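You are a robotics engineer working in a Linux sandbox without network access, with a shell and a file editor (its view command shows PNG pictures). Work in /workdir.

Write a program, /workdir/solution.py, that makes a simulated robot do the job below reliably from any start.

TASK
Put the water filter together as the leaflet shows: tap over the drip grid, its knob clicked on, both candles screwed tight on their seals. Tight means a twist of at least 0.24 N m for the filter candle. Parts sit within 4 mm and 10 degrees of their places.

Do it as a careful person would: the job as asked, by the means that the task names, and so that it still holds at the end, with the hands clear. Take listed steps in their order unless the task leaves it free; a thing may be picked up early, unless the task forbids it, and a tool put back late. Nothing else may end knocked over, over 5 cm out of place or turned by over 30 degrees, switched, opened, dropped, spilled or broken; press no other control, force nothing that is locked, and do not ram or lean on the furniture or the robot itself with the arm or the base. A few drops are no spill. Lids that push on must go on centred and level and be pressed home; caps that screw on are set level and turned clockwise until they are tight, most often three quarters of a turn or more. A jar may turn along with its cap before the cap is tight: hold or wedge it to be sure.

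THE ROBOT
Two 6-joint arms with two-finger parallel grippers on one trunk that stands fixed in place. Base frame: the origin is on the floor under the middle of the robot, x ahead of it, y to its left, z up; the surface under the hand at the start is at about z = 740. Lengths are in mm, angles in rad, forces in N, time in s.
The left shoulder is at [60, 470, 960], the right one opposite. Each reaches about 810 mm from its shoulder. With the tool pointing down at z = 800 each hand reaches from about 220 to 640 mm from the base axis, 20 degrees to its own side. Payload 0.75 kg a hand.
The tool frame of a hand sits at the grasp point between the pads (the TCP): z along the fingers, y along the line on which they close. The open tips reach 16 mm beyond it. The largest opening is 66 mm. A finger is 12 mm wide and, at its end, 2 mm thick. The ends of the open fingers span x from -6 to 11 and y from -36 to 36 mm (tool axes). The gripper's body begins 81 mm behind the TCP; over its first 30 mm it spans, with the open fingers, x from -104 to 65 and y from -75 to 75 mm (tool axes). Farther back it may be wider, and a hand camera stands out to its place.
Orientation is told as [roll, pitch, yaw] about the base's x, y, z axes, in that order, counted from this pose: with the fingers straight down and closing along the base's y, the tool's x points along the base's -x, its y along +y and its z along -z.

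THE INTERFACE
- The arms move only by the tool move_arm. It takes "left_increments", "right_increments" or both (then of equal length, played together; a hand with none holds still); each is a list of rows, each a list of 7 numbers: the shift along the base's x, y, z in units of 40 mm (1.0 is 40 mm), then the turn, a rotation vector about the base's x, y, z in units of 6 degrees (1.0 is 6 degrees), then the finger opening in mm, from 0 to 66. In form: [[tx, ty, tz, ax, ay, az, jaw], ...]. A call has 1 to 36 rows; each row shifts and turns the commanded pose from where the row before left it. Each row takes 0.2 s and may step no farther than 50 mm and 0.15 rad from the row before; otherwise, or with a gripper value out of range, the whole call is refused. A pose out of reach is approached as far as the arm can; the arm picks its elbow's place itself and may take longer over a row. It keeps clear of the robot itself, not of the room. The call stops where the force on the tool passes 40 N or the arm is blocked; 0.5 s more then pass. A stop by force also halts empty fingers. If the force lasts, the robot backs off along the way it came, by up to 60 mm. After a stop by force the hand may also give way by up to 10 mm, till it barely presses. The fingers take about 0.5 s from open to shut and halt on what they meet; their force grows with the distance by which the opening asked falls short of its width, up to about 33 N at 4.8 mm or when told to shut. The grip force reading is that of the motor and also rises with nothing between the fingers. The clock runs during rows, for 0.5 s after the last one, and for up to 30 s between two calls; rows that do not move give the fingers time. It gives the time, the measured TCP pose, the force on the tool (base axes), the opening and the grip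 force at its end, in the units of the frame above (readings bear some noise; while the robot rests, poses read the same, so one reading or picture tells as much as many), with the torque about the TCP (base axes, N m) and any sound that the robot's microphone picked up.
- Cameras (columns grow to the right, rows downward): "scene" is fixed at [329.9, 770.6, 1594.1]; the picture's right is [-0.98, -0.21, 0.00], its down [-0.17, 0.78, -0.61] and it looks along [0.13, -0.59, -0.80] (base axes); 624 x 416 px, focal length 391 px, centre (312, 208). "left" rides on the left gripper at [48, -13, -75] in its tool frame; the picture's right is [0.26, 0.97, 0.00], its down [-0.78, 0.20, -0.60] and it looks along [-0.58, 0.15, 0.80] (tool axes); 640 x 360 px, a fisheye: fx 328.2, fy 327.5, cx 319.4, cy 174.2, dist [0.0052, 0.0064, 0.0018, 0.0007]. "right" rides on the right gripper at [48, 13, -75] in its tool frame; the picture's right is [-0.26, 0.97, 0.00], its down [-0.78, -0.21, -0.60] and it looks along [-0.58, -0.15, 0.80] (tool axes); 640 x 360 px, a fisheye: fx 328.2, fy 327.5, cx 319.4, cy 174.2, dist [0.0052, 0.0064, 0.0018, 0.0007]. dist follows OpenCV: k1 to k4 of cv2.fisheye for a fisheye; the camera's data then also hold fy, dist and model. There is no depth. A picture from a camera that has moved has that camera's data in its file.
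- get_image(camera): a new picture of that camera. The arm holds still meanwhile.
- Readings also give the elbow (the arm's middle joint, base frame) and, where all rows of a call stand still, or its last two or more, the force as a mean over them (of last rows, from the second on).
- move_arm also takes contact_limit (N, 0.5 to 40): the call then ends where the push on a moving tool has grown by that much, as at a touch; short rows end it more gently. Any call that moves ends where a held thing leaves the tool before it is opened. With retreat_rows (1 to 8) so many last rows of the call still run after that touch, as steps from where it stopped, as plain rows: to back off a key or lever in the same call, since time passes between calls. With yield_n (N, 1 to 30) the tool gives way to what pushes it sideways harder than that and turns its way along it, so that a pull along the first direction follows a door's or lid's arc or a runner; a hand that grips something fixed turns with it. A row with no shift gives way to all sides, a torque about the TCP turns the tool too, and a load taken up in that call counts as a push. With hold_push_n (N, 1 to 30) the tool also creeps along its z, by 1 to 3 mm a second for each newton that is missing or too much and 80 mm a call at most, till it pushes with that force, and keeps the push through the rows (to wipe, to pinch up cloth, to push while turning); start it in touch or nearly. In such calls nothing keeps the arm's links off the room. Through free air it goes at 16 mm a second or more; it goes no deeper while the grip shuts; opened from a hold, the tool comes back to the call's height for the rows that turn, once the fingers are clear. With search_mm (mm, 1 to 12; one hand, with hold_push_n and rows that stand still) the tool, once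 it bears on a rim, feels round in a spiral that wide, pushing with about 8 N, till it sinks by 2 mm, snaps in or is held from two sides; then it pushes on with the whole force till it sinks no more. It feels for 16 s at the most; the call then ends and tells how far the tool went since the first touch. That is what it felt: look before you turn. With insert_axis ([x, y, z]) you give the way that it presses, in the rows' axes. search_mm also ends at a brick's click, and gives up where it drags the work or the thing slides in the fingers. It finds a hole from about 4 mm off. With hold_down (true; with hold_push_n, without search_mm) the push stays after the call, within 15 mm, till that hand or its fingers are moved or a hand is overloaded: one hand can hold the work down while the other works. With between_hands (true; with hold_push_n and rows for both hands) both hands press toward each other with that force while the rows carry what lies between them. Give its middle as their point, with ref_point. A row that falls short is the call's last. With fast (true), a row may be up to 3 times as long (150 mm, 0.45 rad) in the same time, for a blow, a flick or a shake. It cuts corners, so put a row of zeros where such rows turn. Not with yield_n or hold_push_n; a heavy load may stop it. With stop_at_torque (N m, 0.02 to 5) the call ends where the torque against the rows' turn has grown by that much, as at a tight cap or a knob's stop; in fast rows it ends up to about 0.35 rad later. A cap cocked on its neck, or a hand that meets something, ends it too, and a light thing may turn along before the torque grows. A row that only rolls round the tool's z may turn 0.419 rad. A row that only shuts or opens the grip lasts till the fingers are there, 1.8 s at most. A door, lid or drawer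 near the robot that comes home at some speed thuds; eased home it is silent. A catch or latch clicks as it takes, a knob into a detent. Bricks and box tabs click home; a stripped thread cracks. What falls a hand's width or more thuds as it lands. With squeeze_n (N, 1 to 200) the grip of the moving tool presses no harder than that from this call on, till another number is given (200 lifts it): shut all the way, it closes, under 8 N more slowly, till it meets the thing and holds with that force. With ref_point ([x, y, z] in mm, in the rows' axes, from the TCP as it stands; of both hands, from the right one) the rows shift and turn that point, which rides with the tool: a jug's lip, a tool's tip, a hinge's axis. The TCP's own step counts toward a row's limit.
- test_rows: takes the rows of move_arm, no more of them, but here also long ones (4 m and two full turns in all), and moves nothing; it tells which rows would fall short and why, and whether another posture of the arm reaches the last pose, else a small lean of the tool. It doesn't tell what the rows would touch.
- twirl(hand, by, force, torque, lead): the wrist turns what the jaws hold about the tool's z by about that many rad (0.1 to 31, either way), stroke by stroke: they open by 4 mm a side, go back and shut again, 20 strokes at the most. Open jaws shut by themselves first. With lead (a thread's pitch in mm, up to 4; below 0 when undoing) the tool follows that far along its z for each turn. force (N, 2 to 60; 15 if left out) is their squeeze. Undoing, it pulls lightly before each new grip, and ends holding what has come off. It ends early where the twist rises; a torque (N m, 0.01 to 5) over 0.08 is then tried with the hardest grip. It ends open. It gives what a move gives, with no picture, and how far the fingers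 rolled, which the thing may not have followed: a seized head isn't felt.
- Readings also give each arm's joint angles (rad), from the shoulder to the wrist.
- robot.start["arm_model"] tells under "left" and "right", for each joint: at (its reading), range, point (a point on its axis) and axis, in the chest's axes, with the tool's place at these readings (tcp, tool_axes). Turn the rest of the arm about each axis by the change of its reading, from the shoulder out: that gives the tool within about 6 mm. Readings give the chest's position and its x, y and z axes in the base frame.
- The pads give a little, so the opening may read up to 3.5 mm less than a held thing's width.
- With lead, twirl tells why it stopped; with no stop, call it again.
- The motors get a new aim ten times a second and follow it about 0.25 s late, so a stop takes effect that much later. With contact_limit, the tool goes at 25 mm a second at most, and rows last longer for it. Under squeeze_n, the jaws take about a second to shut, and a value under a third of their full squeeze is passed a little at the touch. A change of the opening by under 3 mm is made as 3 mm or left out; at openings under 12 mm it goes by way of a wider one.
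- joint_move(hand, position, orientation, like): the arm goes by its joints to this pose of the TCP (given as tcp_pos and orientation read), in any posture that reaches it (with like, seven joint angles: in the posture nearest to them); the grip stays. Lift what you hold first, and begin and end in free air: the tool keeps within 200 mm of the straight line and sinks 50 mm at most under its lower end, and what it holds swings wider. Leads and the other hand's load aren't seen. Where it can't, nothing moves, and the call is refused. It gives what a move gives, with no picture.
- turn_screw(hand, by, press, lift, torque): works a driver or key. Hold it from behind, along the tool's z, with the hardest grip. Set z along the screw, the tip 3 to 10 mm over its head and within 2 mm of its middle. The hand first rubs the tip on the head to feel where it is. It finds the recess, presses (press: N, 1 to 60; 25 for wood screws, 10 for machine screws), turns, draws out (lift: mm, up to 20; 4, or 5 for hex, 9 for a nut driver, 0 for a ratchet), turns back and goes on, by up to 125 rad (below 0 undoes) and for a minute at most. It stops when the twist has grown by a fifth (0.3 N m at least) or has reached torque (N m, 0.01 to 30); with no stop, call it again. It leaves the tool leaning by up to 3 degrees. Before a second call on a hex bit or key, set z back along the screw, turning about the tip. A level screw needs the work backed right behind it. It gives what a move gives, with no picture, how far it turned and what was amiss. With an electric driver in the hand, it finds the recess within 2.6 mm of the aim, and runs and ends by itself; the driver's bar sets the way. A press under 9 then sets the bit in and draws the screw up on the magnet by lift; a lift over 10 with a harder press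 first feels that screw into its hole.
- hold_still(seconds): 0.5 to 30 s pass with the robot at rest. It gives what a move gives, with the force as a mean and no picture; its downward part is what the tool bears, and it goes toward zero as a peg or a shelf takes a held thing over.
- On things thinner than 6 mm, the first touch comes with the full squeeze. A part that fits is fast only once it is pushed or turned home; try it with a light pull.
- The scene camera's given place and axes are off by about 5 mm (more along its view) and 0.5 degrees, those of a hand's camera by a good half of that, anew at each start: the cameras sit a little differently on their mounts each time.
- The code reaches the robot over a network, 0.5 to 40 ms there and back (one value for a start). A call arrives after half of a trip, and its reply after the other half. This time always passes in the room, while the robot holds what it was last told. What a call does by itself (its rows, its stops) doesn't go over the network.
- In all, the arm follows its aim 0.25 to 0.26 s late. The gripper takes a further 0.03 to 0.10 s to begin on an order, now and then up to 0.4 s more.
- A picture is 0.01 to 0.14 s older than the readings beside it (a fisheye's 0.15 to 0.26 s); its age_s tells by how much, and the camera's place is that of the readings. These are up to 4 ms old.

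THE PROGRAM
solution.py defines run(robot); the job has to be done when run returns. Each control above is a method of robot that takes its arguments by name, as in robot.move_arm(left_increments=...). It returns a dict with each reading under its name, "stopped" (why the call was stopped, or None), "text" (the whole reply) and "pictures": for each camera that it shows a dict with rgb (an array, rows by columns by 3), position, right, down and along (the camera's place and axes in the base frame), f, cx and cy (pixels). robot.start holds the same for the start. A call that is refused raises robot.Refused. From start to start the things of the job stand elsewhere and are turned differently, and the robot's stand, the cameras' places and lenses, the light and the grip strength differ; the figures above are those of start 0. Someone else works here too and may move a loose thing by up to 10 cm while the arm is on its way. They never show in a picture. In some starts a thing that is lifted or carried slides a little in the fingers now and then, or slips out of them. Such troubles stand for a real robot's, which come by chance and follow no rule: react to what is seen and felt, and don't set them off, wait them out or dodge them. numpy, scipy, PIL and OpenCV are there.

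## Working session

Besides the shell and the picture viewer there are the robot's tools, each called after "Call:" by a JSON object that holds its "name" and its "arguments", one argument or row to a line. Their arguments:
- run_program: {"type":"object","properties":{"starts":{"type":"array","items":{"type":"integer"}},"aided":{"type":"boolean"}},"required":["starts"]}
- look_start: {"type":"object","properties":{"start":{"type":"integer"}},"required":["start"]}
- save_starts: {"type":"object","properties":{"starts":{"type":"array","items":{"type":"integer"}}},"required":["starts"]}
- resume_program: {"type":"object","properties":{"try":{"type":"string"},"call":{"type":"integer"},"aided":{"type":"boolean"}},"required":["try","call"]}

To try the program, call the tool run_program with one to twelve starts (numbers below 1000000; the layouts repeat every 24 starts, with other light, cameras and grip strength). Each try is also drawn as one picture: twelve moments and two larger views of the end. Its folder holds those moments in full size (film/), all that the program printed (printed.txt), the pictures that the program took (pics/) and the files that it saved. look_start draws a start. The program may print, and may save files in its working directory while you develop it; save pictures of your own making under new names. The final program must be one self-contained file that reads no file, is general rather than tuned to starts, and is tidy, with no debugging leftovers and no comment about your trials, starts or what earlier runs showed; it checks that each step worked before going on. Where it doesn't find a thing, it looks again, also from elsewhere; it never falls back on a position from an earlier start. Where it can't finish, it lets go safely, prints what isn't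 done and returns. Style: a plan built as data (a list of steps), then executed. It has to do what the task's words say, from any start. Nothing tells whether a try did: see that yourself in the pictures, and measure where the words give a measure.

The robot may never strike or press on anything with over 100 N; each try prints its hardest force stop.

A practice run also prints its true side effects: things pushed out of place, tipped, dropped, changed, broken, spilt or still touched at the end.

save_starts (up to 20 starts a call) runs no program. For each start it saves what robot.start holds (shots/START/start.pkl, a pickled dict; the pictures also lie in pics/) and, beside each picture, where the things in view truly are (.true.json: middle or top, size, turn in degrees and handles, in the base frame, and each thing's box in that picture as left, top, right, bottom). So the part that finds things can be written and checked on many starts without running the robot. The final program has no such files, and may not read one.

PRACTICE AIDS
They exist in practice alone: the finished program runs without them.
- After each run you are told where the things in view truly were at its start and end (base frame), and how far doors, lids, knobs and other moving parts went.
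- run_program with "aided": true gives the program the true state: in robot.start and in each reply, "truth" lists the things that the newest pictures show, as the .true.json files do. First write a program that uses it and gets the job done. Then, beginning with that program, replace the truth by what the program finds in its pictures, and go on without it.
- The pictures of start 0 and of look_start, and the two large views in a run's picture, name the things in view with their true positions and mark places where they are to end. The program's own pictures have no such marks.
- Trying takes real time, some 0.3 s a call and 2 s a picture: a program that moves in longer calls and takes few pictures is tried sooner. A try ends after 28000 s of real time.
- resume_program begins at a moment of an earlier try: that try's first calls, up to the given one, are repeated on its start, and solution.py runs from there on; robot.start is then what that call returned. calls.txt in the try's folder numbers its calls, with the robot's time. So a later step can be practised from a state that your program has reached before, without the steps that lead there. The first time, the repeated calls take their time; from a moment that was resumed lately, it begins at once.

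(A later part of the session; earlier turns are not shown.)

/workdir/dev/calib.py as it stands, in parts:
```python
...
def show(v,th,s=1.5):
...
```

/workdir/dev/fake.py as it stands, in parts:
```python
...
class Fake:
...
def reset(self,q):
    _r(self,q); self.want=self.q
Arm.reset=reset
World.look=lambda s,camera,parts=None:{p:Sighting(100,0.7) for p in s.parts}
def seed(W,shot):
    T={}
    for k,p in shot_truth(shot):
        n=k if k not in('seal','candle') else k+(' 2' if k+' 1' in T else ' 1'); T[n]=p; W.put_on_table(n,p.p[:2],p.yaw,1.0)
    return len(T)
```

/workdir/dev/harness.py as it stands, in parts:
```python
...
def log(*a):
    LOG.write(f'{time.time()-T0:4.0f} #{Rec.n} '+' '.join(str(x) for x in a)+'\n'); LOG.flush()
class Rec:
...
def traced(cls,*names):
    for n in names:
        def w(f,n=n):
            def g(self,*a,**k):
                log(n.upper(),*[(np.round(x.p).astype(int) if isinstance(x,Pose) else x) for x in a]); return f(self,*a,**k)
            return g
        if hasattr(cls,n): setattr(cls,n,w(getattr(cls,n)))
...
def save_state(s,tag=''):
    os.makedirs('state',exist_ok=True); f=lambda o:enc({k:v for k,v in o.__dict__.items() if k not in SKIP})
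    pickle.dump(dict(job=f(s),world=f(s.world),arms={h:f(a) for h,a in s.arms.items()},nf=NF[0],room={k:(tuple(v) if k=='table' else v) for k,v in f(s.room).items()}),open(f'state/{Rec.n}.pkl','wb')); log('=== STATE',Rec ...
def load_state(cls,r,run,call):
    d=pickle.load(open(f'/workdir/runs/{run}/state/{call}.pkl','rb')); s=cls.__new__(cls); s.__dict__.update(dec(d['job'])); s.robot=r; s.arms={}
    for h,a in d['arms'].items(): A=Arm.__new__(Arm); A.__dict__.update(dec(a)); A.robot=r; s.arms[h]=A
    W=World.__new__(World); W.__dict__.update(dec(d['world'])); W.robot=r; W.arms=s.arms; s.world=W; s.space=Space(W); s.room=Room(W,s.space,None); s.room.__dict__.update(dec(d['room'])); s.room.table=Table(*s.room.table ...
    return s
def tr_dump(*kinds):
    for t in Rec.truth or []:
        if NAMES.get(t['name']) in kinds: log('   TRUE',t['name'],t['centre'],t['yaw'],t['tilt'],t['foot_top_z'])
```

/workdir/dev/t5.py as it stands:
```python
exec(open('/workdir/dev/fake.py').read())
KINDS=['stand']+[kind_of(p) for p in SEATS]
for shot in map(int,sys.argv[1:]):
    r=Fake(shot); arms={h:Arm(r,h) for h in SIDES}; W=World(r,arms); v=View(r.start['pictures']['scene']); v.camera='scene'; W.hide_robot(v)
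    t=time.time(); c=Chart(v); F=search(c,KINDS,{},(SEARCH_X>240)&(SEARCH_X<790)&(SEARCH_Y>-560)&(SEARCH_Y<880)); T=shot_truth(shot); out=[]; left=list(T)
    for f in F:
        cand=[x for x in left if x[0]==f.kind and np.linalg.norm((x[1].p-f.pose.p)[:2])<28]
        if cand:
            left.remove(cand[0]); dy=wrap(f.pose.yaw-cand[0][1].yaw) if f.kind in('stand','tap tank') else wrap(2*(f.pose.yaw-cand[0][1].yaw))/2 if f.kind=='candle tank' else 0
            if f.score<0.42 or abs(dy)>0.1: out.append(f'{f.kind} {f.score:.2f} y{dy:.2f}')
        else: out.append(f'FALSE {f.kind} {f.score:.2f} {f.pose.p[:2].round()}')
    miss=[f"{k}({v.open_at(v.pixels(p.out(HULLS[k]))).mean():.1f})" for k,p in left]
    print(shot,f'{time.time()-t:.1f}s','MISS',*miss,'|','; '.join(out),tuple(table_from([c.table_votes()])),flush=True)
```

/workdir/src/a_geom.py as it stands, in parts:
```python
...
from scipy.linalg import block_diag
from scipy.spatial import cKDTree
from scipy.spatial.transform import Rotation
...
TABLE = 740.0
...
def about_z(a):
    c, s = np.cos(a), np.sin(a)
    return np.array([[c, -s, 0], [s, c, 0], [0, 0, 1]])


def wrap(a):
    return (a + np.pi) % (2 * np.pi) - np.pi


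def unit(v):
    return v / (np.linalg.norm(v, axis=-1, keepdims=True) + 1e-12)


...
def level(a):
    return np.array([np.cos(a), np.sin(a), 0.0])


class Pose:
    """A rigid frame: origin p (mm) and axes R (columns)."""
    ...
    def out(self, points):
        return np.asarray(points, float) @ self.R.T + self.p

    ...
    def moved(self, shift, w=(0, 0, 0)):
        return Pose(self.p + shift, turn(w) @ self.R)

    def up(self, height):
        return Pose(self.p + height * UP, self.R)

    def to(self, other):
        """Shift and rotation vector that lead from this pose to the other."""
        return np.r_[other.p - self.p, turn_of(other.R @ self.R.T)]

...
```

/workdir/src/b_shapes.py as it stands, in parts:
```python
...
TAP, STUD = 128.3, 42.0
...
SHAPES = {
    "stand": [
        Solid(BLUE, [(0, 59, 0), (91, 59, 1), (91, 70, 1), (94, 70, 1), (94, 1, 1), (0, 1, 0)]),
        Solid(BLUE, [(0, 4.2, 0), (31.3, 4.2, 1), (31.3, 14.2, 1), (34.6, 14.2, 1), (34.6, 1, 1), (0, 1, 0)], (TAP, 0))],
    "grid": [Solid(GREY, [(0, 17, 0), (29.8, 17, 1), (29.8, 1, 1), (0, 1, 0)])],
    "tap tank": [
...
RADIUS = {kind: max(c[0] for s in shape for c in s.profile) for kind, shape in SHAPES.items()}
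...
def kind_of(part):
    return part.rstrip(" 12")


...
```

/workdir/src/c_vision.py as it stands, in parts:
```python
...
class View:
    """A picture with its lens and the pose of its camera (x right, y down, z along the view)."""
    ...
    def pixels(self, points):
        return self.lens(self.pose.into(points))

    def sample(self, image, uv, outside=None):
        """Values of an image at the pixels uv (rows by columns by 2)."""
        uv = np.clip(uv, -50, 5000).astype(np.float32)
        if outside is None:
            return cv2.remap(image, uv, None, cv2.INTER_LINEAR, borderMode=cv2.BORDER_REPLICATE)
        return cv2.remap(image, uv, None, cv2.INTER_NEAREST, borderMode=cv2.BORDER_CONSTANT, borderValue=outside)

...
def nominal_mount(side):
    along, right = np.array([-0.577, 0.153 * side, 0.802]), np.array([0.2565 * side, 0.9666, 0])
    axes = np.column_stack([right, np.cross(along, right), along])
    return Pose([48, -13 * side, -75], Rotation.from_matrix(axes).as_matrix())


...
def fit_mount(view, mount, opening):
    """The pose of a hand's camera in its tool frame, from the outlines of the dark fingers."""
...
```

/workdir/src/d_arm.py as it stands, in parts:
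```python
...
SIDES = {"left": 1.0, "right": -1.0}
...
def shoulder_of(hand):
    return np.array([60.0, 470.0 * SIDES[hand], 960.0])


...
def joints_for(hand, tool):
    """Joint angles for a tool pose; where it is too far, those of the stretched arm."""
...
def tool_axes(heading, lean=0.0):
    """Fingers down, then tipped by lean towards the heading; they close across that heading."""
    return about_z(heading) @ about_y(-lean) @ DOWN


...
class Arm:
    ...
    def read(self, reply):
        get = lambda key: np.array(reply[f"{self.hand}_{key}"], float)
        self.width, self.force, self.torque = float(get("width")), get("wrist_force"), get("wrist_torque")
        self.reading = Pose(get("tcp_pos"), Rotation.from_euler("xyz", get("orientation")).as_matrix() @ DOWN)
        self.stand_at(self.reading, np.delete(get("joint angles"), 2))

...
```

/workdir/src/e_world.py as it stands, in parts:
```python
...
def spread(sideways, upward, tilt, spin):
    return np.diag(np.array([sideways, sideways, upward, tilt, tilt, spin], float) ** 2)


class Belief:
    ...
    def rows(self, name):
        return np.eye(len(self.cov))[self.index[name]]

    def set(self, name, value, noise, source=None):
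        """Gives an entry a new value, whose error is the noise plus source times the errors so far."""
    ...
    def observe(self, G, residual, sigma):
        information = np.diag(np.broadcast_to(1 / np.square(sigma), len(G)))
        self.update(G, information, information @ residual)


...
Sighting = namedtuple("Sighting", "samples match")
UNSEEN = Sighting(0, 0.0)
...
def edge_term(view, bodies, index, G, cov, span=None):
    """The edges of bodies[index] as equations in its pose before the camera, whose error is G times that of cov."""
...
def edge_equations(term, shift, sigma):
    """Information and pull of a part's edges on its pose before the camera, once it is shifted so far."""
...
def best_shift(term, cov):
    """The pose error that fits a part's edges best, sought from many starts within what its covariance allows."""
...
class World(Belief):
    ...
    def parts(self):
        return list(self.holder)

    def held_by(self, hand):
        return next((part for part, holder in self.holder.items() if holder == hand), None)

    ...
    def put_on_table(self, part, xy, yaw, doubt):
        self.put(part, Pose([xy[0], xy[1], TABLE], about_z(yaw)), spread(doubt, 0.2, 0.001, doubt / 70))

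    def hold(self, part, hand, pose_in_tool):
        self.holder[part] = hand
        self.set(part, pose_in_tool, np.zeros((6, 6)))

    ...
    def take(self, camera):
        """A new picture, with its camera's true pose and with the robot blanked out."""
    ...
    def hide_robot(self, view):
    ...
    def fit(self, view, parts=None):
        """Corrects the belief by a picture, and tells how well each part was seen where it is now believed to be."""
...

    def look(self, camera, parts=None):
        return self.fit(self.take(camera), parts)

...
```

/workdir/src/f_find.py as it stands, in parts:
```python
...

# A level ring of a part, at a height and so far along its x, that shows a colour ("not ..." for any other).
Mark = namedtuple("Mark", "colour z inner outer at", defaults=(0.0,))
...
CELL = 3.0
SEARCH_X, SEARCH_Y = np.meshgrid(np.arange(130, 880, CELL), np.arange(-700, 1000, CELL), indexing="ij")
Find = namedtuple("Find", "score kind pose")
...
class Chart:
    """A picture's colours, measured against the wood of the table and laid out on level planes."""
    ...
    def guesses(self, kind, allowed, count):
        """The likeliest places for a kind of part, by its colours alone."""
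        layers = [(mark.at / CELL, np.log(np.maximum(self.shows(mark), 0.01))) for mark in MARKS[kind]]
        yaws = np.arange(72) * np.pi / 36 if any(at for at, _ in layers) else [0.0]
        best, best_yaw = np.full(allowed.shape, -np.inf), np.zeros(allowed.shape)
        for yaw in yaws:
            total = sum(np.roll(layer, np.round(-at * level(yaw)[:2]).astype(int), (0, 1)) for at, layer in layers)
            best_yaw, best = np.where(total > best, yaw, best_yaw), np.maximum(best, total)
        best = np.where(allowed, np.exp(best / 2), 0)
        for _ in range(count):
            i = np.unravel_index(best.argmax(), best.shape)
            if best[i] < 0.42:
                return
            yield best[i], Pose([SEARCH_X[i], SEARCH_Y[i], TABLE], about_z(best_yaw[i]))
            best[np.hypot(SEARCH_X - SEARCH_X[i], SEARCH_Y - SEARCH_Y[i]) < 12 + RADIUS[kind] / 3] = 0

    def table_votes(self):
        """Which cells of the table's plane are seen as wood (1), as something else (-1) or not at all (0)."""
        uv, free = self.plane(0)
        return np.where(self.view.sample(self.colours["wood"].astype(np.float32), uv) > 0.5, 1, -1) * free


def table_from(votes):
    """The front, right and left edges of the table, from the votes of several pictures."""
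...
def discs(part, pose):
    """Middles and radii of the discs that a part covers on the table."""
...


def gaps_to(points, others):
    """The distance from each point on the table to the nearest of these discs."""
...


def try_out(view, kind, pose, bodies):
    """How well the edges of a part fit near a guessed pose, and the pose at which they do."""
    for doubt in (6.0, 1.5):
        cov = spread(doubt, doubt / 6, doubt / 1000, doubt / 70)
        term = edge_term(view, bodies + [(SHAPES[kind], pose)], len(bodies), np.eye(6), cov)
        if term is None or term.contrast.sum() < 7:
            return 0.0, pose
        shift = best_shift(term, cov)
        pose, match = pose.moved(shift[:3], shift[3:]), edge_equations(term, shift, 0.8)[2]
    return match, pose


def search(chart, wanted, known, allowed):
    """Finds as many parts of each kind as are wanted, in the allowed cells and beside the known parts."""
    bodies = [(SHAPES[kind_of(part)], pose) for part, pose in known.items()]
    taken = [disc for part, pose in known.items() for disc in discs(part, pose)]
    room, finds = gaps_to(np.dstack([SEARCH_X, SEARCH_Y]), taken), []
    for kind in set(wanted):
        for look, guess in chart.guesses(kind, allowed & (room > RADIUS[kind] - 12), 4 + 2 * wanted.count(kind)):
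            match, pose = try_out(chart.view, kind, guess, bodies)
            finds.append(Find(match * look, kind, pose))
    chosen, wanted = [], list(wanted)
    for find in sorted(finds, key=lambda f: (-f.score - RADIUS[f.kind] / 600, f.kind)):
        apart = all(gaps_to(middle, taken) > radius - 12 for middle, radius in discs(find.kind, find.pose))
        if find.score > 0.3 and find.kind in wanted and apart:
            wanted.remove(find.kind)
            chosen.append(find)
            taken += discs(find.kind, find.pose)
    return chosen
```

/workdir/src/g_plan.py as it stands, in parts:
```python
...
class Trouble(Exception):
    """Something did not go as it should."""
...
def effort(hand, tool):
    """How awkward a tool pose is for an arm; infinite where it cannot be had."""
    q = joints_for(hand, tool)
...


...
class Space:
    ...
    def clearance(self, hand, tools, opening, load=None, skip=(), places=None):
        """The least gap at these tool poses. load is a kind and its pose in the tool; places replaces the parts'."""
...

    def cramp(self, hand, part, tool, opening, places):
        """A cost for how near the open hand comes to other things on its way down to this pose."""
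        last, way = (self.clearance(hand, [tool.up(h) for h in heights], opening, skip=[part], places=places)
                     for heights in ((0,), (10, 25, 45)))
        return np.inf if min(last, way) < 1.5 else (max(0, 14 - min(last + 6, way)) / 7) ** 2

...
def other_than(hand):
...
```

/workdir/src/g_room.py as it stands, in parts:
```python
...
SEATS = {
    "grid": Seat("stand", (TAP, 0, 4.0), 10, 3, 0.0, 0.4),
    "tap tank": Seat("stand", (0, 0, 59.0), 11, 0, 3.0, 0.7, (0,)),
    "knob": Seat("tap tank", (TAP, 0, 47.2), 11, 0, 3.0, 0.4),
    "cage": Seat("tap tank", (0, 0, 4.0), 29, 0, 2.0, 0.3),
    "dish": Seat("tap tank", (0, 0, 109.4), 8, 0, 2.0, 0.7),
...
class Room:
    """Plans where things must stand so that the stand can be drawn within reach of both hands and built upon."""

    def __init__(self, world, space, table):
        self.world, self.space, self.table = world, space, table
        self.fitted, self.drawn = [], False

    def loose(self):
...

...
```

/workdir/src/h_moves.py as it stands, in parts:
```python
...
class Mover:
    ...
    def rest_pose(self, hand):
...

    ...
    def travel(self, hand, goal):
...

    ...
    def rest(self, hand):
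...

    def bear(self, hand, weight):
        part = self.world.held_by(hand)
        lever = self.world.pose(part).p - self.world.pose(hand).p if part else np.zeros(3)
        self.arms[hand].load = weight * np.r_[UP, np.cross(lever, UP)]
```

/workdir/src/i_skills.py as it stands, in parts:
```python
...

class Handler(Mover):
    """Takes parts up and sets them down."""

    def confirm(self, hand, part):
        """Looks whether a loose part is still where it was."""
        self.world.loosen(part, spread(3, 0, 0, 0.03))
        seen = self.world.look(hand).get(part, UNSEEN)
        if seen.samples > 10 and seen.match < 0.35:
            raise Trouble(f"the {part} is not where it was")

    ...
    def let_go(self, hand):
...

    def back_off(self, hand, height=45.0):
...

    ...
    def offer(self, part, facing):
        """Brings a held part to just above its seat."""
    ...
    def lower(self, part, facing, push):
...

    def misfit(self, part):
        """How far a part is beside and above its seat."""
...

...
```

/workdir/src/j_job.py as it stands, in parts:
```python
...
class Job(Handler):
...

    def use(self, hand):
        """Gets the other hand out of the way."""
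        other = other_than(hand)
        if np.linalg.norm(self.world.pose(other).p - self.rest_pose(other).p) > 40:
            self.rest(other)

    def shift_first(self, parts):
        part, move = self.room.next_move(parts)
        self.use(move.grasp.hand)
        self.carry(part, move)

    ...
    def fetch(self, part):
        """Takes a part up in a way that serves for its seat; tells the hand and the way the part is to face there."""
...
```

```bash
cd /workdir && python3 - <<'E'
p='/workdir/src/f_find.py'; s=open(p).read()
a=s.index('# A level ring'); b=s.index('CELL = ')
s=s[:a]+'''# A level ring of a part, at a height and a place in its frame, that shows a colour ("not ..." for any other).
Mark = namedtuple("Mark", "colour z inner outer at", defaults=((0, 0),))
MARKS = {
    "stand": [Mark("blue", 68, 60, 90), Mark("blue", 60, 0, 50), Mark("not blue", 68, 102, 112),
              Mark("blue", 12, 0, 29, (TAP, 0)), Mark("not blue", 10, 0, 8, (TAP + 52, 0)),
              Mark("not blue", 10, 0, 8, (TAP + 20, 50)), Mark("not blue", 10, 0, 8, (TAP + 20, -50))],
    "grid": [Mark("pale", 17, 18, 28), Mark("not pale", 12, 40, 48)],
    "tap tank": [Mark("ice", 60, 0, 75), Mark("not ice", 60, 125, 135), Mark("tinted", 38, 0, 9, (TAP, 0)),
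                 Mark("not tinted", 36, 0, 8, (TAP + 34, 0)), Mark("not tinted", 36, 0, 8, (TAP + 14, 36)),
                 Mark("not tinted", 36, 0, 8, (TAP + 14, -36))],
    "knob": [Mark("red", 13, 0, 10), Mark("not red", 9, 22, 28)],
    "cage": [Mark("pale", 32, 8, 27), Mark("pale", 60, 0, 5), Mark("not pale", 32, 38, 46)],
    "dish": [Mark("blue", 22, 45, 86), Mark("not blue", 8, 0, 13), Mark("not blue", 25, 100, 110)],
    "cartridge": [Mark("dark", 48, 0, 24), Mark("not dark", 35, 42, 50)],
    "candle tank": [Mark("stud", 27, 0, 5, (STUD, 0)), Mark("not blue", 27, 15, 24, (STUD, 0)),
                    Mark("stud", 27, 0, 5, (-STUD, 0)), Mark("not blue", 27, 15, 24, (-STUD, 0)), Mark("not ice", 40, 0, 70)],
    "seal": [Mark("red", 7, 10, 16), Mark("not red", 5, 23, 29)],
    "candle": [Mark("pale", 62, 0, 20), Mark("not pale", 62, 34, 42)],
    "lid": [Mark("blue", 14, 60, 87), Mark("blue", 20, 0, 30), Mark("not blue", 13, 97, 107)],
}
'''+s[b:]
s=s.replace('''(mark.at / CELL, np.log''','''(np.array(mark.at) / CELL, np.log''').replace("if any(at for at, _ in layers)","if any(at.any() for at, _ in layers)")
s=s.replace("np.round(-at * level(yaw)[:2])","np.round(-about_z(yaw)[:2, :2] @ at)")
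s=s.replace("np.exp(best / 2)","np.exp(best / np.sqrt(len(layers) + 2))")
a=s.index('def try_out')
s=s[:a]+'''def try_out(view, kind, pose, bodies):
    """How well the edges of a part are seen near a guessed pose, and the pose at which they fit."""
    for doubt in (6.0, 1.5):
        cov = spread(doubt, doubt / 6, doubt / 1000, doubt / 70)
        term = edge_term(view, bodies + [(SHAPES[kind], pose)], len(bodies), np.eye(6), cov)
        if term is None:
            return UNSEEN, pose
        shift = best_shift(term, cov)
        pose, match = pose.moved(shift[:3], shift[3:]), edge_equations(term, shift, 0.8)[2]
    return Sighting(term.contrast.sum(), match), pose


def finds_of(charts, kind, allowed, bodies, count):
    """Places where a part of this kind may be, each judged by all the pictures that show it."""
    guesses, finds = [], []
    for look, guess in sorted((g for chart in charts for g in chart.guesses(kind, allowed, count)), key=lambda g: -g[0]):
        if len(guesses) < count + 2 and all(np.linalg.norm(g.to(guess) * [1, 1, 1, 0, 0, 60]) > 14 for g in guesses):
            guesses.append(guess)
            trials = [try_out(chart.view, kind, guess, bodies) for chart in charts]
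            agreed = [seen.samples * seen.match for seen, _ in trials]
            score = np.sqrt(look) * sum(agreed) / (sum(seen.samples for seen, _ in trials) + 6)
            finds.append(Find(score, kind, trials[np.argmax(agreed)][1]))
    return finds


def search(charts, wanted, known, allowed):
    """Finds as many parts of each kind as are wanted, in the allowed cells and beside the known parts."""
    known, chosen = list(known), []
    for group in ([k for k in wanted if RADIUS[k] > 50], [k for k in wanted if RADIUS[k] <= 50]):
        bodies = [(SHAPES[kind], pose) for kind, pose in known]
        room = gaps_to(np.dstack([SEARCH_X, SEARCH_Y]), [disc for kind, pose in known for disc in discs(kind, pose)])
        finds = [find for kind in sorted(set(group)) for find in
                 finds_of(charts, kind, allowed & (room > RADIUS[kind] - 12), bodies, 3 + 2 * group.count(kind))]
        spots = []
        for find in sorted((f for f in finds if f.score > 0.3), key=lambda f: -f.score):
            near = lambda f: np.linalg.norm(f.pose.p - find.pose.p) < RADIUS[f.kind] + RADIUS[find.kind] - 12
            spot = next((spot for spot in spots if near(next(iter(spot.values())))), None)
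            spots.append({find.kind: find}) if spot is None else spot.setdefault(find.kind, find)
        scores = np.array([[spot[kind].score if kind in spot else 0 for spot in spots] for kind in group])
        pairs = zip(*linear_sum_assignment(scores.reshape(len(group), len(spots)), maximize=True))
        chosen += [spots[j][group[i]] for i, j in pairs if group[i] in spots[j]]
        known += [(find.kind, find.pose) for find in chosen]
    return chosen
'''
open(p,'w').write(s)
p='/workdir/src/a_geom.py'; s=open(p).read()
s=s.replace("from scipy.spatial import cKDTree","from scipy.optimize import linear_sum_assignment\nfrom scipy.spatial import cKDTree"); open(p,'w').write(s)
p='/workdir/src/g_plan.py'; s=open(p).read()
s=s.replace('''    def cramp(self''','''    def outlook(self, hand, point, distance, heading=None):
        """A tool pose in free air from which the hand's camera shows this point above the fingers."""
        mount, options = self.world.value[hand, "mount"], []
        sight = mount.out(distance * unit(np.array([0, -0.22, 1])))
        for k, lean in product(range(24), (-0.4, -0.2, 0, 0.2, 0.4, 0.6)):
            R = tool_axes(k * np.pi / 12, lean)
            tool = Pose(point - R @ sight, R)
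            away = 0 if heading is None else wrap(k * np.pi / 12 - heading) ** 2
            options.append((effort(hand, tool) + 3 * lean ** 2 + away, tool))
        for cost, tool in sorted(options, key=lambda o: o[0]):
            if cost < np.inf and self.clearance(hand, [tool], 66) > 25:
                return tool
        return None

    def cramp(self''',1)
open(p,'w').write(s)
E
sed -i 's/F=search(c,KINDS,{},/F=search([c],KINDS,[],/' dev/t5.py
(OMP_NUM_THREADS=1 python3 dev/t5.py $(seq 0 19) > dev/o1.txt 2>&1 &  OMP_NUM_THREADS=1 python3 dev/t5.py $(seq 20 39) > dev/o2.txt 2>&1; wait); cat dev/o1.txt dev/o2.txt
cat > dev/t7.py <<'E'
exec(open('/workdir/dev/fake.py').read())
r=Fake(0); s=Handler(r); W=s.world; seed(W,0); ims=[]; tot=0
for h,pt in [('left',(430,560)),('left',(620,420)),('left',(430,200)),('right',(430,-330)),('right',(600,-180)),('right',(420,0))]:
    T=s.space.outlook(h,np.array([*pt,TABLE]),380); print(h,pt,T.p.round(),joints_for(h,T))
    v=View(r.start['pictures'][h]); v.camera=(h,'mount'); s.arms[h].q=joints_for(h,T); W.hide_robot(v); s.arms[h].q=joints_for(h,s.rest_pose(h))
    P=np.dstack([SEARCH_X,SEARCH_Y,760+0*SEARCH_X]); ok=(v.sample(v.free,v.pixels(P),0)>0)&(np.linalg.norm(P-v.pose.p,axis=2)<600); tot=tot+ok; ims.append(ok*255)
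ims.append(np.minimum(tot,3)*80); ims=[i.astype(np.uint8)[::-1,::-1].copy() for i in ims]
for i in ims: cv2.rectangle(i,(int((1000-750)/3),int((880-750)/3)),(int((1000+450)/3),int((880-270)/3)),128,1)
cv2.imwrite('dev/m.png',np.vstack([np.hstack(ims[:3]),np.hstack(ims[3:6]),np.hstack([ims[6],ims[6]*0,ims[6]*0])]))
E
python3 dev/t7.py
```

```text
0 5.5s MISS |  (283.0, -568.0, 722.0)
1 5.1s MISS |  (289.0, -532.0, 710.0)
2 4.7s MISS lid(0.0) candle(0.4) candle(0.0) |  (271.0, -544.0, 743.0)
3 4.8s MISS lid(0.1) candle(0.0) |  (283.0, -478.0, 749.0)
4 5.3s MISS dish(1.0) lid(0.0) seal(0.2) candle(0.0) | FALSE lid 0.50 [429. 507.] (286.0, -538.0, 755.0)
5 4.3s MISS grid(1.0) cage(0.4) cartridge(0.0) lid(0.2) candle(0.2) | stand 0.40 y-2.80; tap tank 0.32 y0.76; FALSE grid 0.34 [454. 322.]; FALSE cage 0.51 [374.  79.] (283.0, -553.0, 596.0)
6 4.8s MISS | candle 0.42 y0.00 (283.0, -532.0, 755.0)
7 5.0s MISS cartridge(1.0) | dish 0.40 y0.00; knob 0.40 y0.00 (292.0, -478.0, 596.0)
8 4.9s MISS | lid 0.37 y0.00 (274.0, -553.0, 743.0)
9 4.9s MISS lid(0.4) candle(0.2) |  (286.0, -466.0, 746.0)
10 4.4s MISS dish(1.0) lid(0.5) | FALSE lid 0.48 [435. 503.]; seal 0.38 y0.00 (292.0, -556.0, 746.0)
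11 4.8s MISS dish(0.0) knob(0.0) |  (298.0, -490.0, 746.0)
12 5.3s MISS dish(1.0) lid(0.3) candle(0.3) | FALSE lid 0.52 [411. 497.] (283.0, -559.0, 740.0)
13 4.6s MISS |  (274.0, -556.0, 746.0)
14 4.8s MISS | seal 0.42 y0.00 (232.0, -403.0, 896.0)
15 4.9s MISS candle(0.5) |  (292.0, -421.0, 755.0)
16 4.0s MISS candle tank(1.0) |  (295.0, -544.0, 752.0)
17 4.5s MISS |  (286.0, -559.0, 737.0)
18 4.7s MISS |  (241.0, -511.0, 764.0)
19 5.0s MISS |  (283.0, -526.0, 752.0)
20 5.7s MISS |  (301.0, -562.0, 758.0)
21 4.8s MISS grid(0.0) cage(0.0) cartridge(0.5) knob(0.0) | stand 0.51 y-2.01; tap tank 0.44 y1.59; dish 0.31 y0.00 (280.0, -451.0, 767.0)
22 4.9s MISS grid(1.0) cage(1.0) dish(1.0) candle tank(1.0) lid(0.0) candle(0.4) | FALSE lid 0.51 [429. 475.]; FALSE grid 0.61 [507. 318.]; FALSE cage 0.32 [ 628. -173.]; seal 0.35 y0.00; FALSE candle 0.33 [402. 184.] (298.0, -562.0, 734.0)
23 4.8s MISS lid(0.4) candle(0.5) |  (289.0, -514.0, 758.0)
24 5.4s MISS dish(1.0) candle tank(0.6) lid(0.0) candle(0.1) candle(0.0) | FALSE lid 0.54 [411. 453.] (277.0, -529.0, 749.0)
25 4.2s MISS stand(0.4) grid(0.0) candle tank(0.6) seal(1.0) knob(0.1) candle(0.0) | FALSE knob 0.46 [393. -78.] (277.0, -538.0, 758.0)
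26 4.8s MISS |  (298.0, -556.0, 746.0)
27 4.7s MISS lid(0.2) candle(0.2) |  (289.0, -418.0, 746.0)
28 5.5s MISS dish(0.0) cartridge(1.0) knob(0.6) |  (292.0, -472.0, 773.0)
29 4.9s MISS stand(0.0) tap tank(0.2) cage(0.7) cartridge(0.2) lid(0.4) seal(0.0) seal(0.1) candle(0.0) | FALSE tap tank 0.32 [472.   4.] (289.0, -493.0, 596.0)
30 4.7s MISS lid(0.2) | seal 0.41 y0.00 (292.0, -577.0, 740.0)
31 4.9s MISS lid(0.2) candle(0.3) |  (292.0, -541.0, 749.0)
32 5.1s MISS candle tank(1.0) | lid 0.42 y0.00 (289.0, -487.0, 758.0)
33 4.5s MISS |  (277.0, -523.0, 758.0)
34 4.5s MISS lid(0.0) candle(0.8) candle(0.4) |  (274.0, -583.0, 746.0)
35 4.5s MISS stand(0.5) grid(0.0) cage(0.5) dish(0.0) seal(0.0) seal(0.0) candle(0.8) | tap tank 0.43 y0.90; FALSE grid 0.41 [451. -91.]; knob 0.36 y0.00; candle 0.37 y0.00 (283.0, -541.0, 770.0)
36 4.5s MISS |  (286.0, -553.0, 749.0)
37 4.6s MISS dish(1.0) lid(0.0) candle(0.0) candle(0.0) | FALSE lid 0.52 [404. 453.]; seal 0.32 y0.00 (295.0, -562.0, 758.0)
38 4.5s MISS lid(0.0) candle(0.1) |  (232.0, -394.0, 899.0)
39 4.6s MISS candle tank(1.0) lid(0.6) |  (289.0, -550.0, 710.0)
left (430, 560) [ 338.  507. 1011.] [-0.13 -0.25  2.   -0.    1.39  0.13]
left (620, 420) [ 514.  421. 1011.] [ 0.11  0.34  1.27 -0.    1.53 -0.15]
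left (430, 200) [ 338.  254. 1011.] [ 0.66 -0.01  1.75 -0.    1.4  -0.12]
right (430, -330) [ 327. -358. 1011.] [ 0.4  -0.21  1.97  0.    1.39 -0.13]
right (600, -180) [ 508. -234. 1011.] [ 0.49  0.55  0.93  0.    1.66 -0.3 ]
right (420, 0) [ 345.  -76. 1011.] [ 0.94  0.46  1.08  0.    1.6  -0.1 ]
```

View /workdir/dev/m.png

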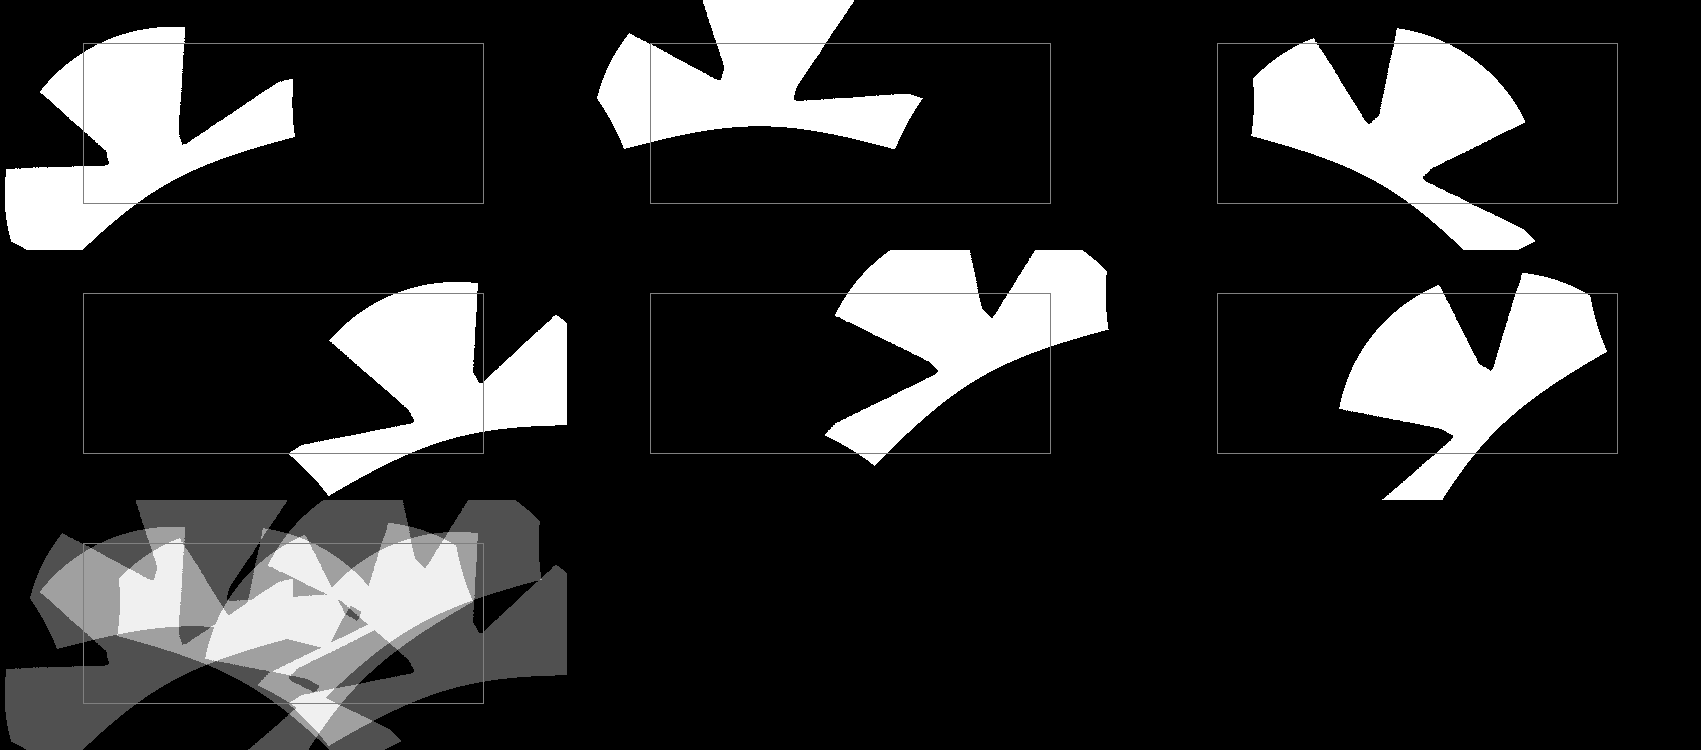

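```bash
cd /workdir && python3 - <<'E'
p='/workdir/src/f_find.py'; s=open(p).read()
s=s.replace('Mark("blue", 20, 0, 30), Mark("not blue", 13','Mark("blue", 10, 0, 11), Mark("not blue", 13')
open(p,'w').write(s)
p='/workdir/src/h_moves.py'; s=open(p).read()
s+='''

# ---------------------------------------------------------------- keeping the parts in sight

PARTS = ["stand", *SEATS]
OUTLOOKS = {"left": [(340, 250), (590, 400), (330, 560)], "right": [(340, -20), (570, -170), (330, -360)]}
ON_TABLE = (SEARCH_X > 225) & (SEARCH_X < 800) & (SEARCH_Y > -600) & (SEARCH_Y < 900)


class Scout(Mover):
    """Finds the parts, and finds them again when they are not where they were."""

    def __init__(self, robot):
        super().__init__(robot)
        self.room = Room(self.world, self.space)
        self.doubted = set()

    def look(self, camera, view=None):
        """Corrects the belief by a new picture, and notes the parts that it fails to show."""
        seen = self.world.fit(view or self.world.take(camera))
        for part, sighting in seen.items():
            if sighting.samples > 20 and sighting.match < 0.2:
                self.doubted.add(part)
            elif sighting.samples > 10 and sighting.match > 0.45:
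                self.doubted.discard(part)
        return seen

    def chart(self, camera, view=None):
        view = view or self.world.take(camera)
        self.look(camera, view)
        return Chart(view)

    def go_and_see(self, hand, point, distance=400.0, heading=None):
        """Turns a hand's camera on a point; tells whether that could be done."""
        tool = self.space.outlook(hand, np.array([*point, TABLE][:3], float), distance, heading)
        if tool is not None:
            self.use(hand)
            self.arms[hand].jaw = 66.0
            self.travel(hand, tool)
        return tool is not None

    def adopt(self, charts, parts):
        """Searches the pictures for these parts and notes those that are found; tells which are not."""
        world, missing = self.world, list(parts)
        known = [(kind_of(p), world.pose(p)) for p in world.parts if p not in parts]
        for find in search(charts, [kind_of(p) for p in parts], known, ON_TABLE):
            part = next(p for p in missing if kind_of(p) == find.kind)
            missing.remove(part)
            self.doubted.discard(part)
            if part not in world.parts or np.linalg.norm(world.pose(part).to(find.pose) * [1, 1, 0, 0, 0, 100]) > 8:
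                world.put_on_table(part, find.pose.p, find.pose.yaw, 4)
        world.forget(missing)
        return missing

    def survey(self):
        """Looks over the table with all three cameras, measures how they sit, and finds every part."""
        for hand, arm in self.arms.items():
            arm.reset(joints_for(hand, self.rest_pose(hand)))
        self.adopt([self.chart("scene")], ["stand", "dish", "lid"])
        charts = []
        for hand, points in OUTLOOKS.items():
            measured = False
            for point in points:
                if self.go_and_see(hand, point):
                    view = self.world.take(hand)
                    measured = measured or self.world.measure_mount(hand, view)
                    charts.append(self.chart(hand, view))
        charts.append(self.chart("scene"))
        self.room.table = table_from([chart.table_votes() for chart in charts])
        self.seek(self.adopt(charts, PARTS), charts)

    def seek(self, parts, charts=()):
        """Looks for lost parts: from where the cameras are, then near where they were, then all over the table."""
        last = [self.world.pose(p).p[:2] for p in parts if p in self.world.parts]
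        nearer = lambda point: min(SIDES, key=lambda h: np.linalg.norm(shoulder_of(h)[:2] - point))
        stops = [(nearer(point), point - [40, 0], None) for point in last]
        stops += [(hand, point, heading) for heading in (None, 1.2, -1.2) for hand in SIDES for point in OUTLOOKS[hand]]
        self.world.forget(parts)
        charts = list(charts)
        for hand, point, heading in stops if parts else ():
            if not self.world.held_by(hand) and self.go_and_see(hand, point, 360, heading):
                charts = charts[-5:] + [self.chart(hand), self.chart("scene")]
                parts = self.adopt(charts, parts)
                if not parts:
                    break
        if parts:
            raise Trouble(f"the {' and the '.join(parts)} cannot be found")
'''
s=s.replace('''    def bear(self''','''    def use(self, hand):
        """Gets the other hand out of this one's way."""
        other = other_than(hand)
        if np.linalg.norm(self.world.pose(other).p - self.rest_pose(other).p) > 40:
            self.rest(other)

    def bear(self''',1)
open(p,'w').write(s)
p='/workdir/src/j_job.py'; s=open(p).read()
a=s.index('    def use('); b=s.index('    def shift_first')
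s=s[:a]+s[b:]; open(p,'w').write(s)
p='/workdir/src/g_room.py'; s=open(p).read()
s=s.replace('''    def __init__(self, world, space, table):
        self.world, self.space, self.table = world, space, table
''','''    def __init__(self, world, space):
        self.world, self.space, self.table = world, space, None
''')
open(p,'w').write(s)
p='/workdir/src/e_world.py'; s=open(p).read()
a=s.index('    def look(self')
s=s[:a]+'''    def measure_mount(self, hand, view):
        """Finds how a hand's camera sits, from its picture of the fingers; tells whether they were clear enough."""
        mount, fit = fit_mount(view, nominal_mount(SIDES[hand]), self.arms[hand].width)
        if fit > 0.7:
            self.observe(self.rows((hand, "mount")), self.value[hand, "mount"].to(mount),
                         np.array([0.3, 0.3, 0.5, 0.0025, 0.0025, 0.0025]))
        return fit > 0.7
'''
s=s.replace('''    def hold(self''','''    def forget(self, parts):
        self.holder = {part: hand for part, hand in self.holder.items() if part not in parts}

    def hold(self''',1)
open(p,'w').write(s)
p='/workdir/src/i_skills.py'; s=open(p).read()
s=s.replace("class Handler(Mover)","class Handler(Scout)").replace("self.world.look(hand)","self.look(hand)").replace("world.look(hand)","self.look(hand)")
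s=s.replace('''            raise Trouble(f"the {part} is not where it was")''','''            self.doubted.add(part)
            raise Trouble(f"the {part} is not where it was")''')
open(p,'w').write(s)
p='/workdir/dev/harness.py'; s=open(p).read()
s=s.replace("Room(W,s.space,None)","Room(W,s.space)")
s+='''
_search=search
def search(charts,wanted,known,allowed):
    t=time.time(); F=_search(charts,wanted,known,allowed); log('SEARCH',len(charts),f'{time.time()-t:.0f}s',wanted if len(wanted)<5 else '','; '.join(f'{f.kind} {f.score:.2f} {f.pose.p[:2].round()} {f.pose.yaw:.2f}' for f in F)); return F
'''
open(p,'w').write(s)
E
cat > dev/x2.py <<'E'
class X(Job):
    def attempt(s,f,*a):
        for k in range(3):
            try:
                s.look('scene'); s.seek([p for p in s.doubted if p in s.room.loose()]); return f(*a)
            except Trouble as e:
                log('TROUBLE',e)
                for h in SIDES:
                    if s.world.held_by(h): raise
                    if s.world.pose(h).p[2]<930: s.let_go(h); s.back_off(h,70)
    def fit(s,part,release=True):
        W=s.world; S=SEATS[part]
        h,s.facing=s.fetch(part); s.offer(part,s.facing); log('misfit',s.misfit(part)); save_state(s,'offered '+part)
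        s.lower(part,s.facing,S.push); log('misfit',s.misfit(part)); s.look(h); tr_dump(kind_of(part),kind_of(S.on)); log('misfit',s.misfit(part))
        if release: s.finish(part)
    def finish(s,part):
        W=s.world; h=W.holder[part]; s.room.fitted.append(part); D=SEATS[part].drop
        s.let_go(h); W.value[part]=W.value[part].up(-D); s.back_off(h,45+(50 if part=='cage' or SEATS[part].on=='candle tank' else 0)); s.look(h); tr_dump(kind_of(part),kind_of(SEATS[part].on)); log('misfit',s.misfit(part)); save_state(s,'fitted '+part)
traced(X,'pick','fit','offer','lower','let_go','drag','set_down')
E
cat > dev/r.py <<'E'
def run(robot):
    r=Rec(robot); s=X(r); W=s.world
    try:
        s.survey(); log(s.room.table); save_state(s,'begun')
        s.attempt(s.fit,'grid'); s.attempt(s.make_room); save_state(s,'room'); s.attempt(s.draw_stand); tr_dump('stand','grid'); save_state(s,'drawn'); s.attempt(s.fit,'tap tank')
    except Exception: log(traceback.format_exc())
E
dev/mk.sh dev/x2.py dev/r.py
python3 - <<'E'
p='/workdir/dev/fake.py'; s=open(p).read()
s=s.replace("World.look=lambda s,camera,parts=None:{p:Sighting(100,0.7) for p in s.parts}","Scout.look=lambda s,camera,view=None:{p:Sighting(100,0.7) for p in s.world.parts}")
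open(p,'w').write(s)
E
sed -i 's/s.room=Room(W,s.space,\(.*\)))$/s.room.table=\1)/' dev/t4.py; sed -i 's/room=Room(W,s.space,\(.*\)))$/room=s.room; room.table=\1)/' dev/t3.py; grep -n room.table dev/t3.py dev/t4.py; pip list 2>/dev/null | grep -i -E "flake|lint"
```

```text
1813 solution.py
dev/t3.py:3:    r=Fake(shot); s=Handler(r); r.job=s; W=s.world; n=seed(W,shot); room=s.room; room.table=TABLES.get(shot%24,Table(285,-548,750))
dev/t4.py:5:    r=Fake(shot); s=X(r); r.job=s; W=s.world; seed(W,shot); s.room.table=TABLES.get(shot%24,Table(285,-548,750))
```

Call:
{"name": "run_program", "arguments": {
  "starts": [0],
  "aided": true
}}

```text
start 0: the program ran to its end; ended at 640 s after 301 calls; force stops 0; side effects: none; picture: runs/012_start0/film.png
truly, at the start (base frame, mm): filter stand middle [607.0, 81.0, 776.0], turned -98.0 degrees; drip grid middle [382.0, 85.0, 749.0], turned 97.0 degrees; tap tank middle [663.0, 362.0, 799.0], turned -92.0 degrees; stone cage middle [456.0, 304.0, 774.0], turned 100.0 degrees; middle dish middle [418.0, 458.0, 756.0], turned 85.0 degrees; carbon cartridge middle [586.0, 526.0, 765.0], turned 101.0 degrees; candle tank middle [664.0, -152.0, 788.0], turned -81.0 degrees; filter lid middle [425.0, -275.0, 762.0], turned 86.0 degrees; rubber seal middle [338.0, 12.0, 744.0], turned 75.0 degrees; rubber seal middle [358.0, -71.0, 744.0], turned 77.0 degrees; tap knob middle [365.0, 183.0, 749.0], turned 120.0 degrees; filter candle middle [487.0, -99.0, 776.0], turned 85.0 degrees; filter candle middle [583.0, -338.0, 776.0], turned 81.0 degrees
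truly, at the end (base frame, mm): filter stand middle [345.0, -87.0, 776.0], turned -100.0 degrees; drip grid middle [252.0, -70.0, 755.0], turned 105.0 degrees; tap tank middle [353.0, -88.0, 861.0], turned -99.0 degrees; stone cage middle [331.0, 102.0, 774.0], turned 100.0 degrees; middle dish middle [418.0, 458.0, 756.0], turned 85.0 degrees; carbon cartridge middle [586.0, 526.0, 765.0], turned 101.0 degrees; candle tank middle [678.0, -176.0, 788.0], turned -81.0 degrees; filter lid middle [410.0, -345.0, 762.0], turned 86.0 degrees; rubber seal middle [546.0, -432.0, 744.0], turned 45.0 degrees; rubber seal middle [366.0, -493.0, 744.0], turned 62.0 degrees; tap knob middle [365.0, 183.0, 749.0], turned 120.0 degrees; filter candle middle [541.0, -257.0, 776.0], turned 85.0 degrees; filter candle middle [583.0, -338.0, 776.0], turned 81.0 degrees
```

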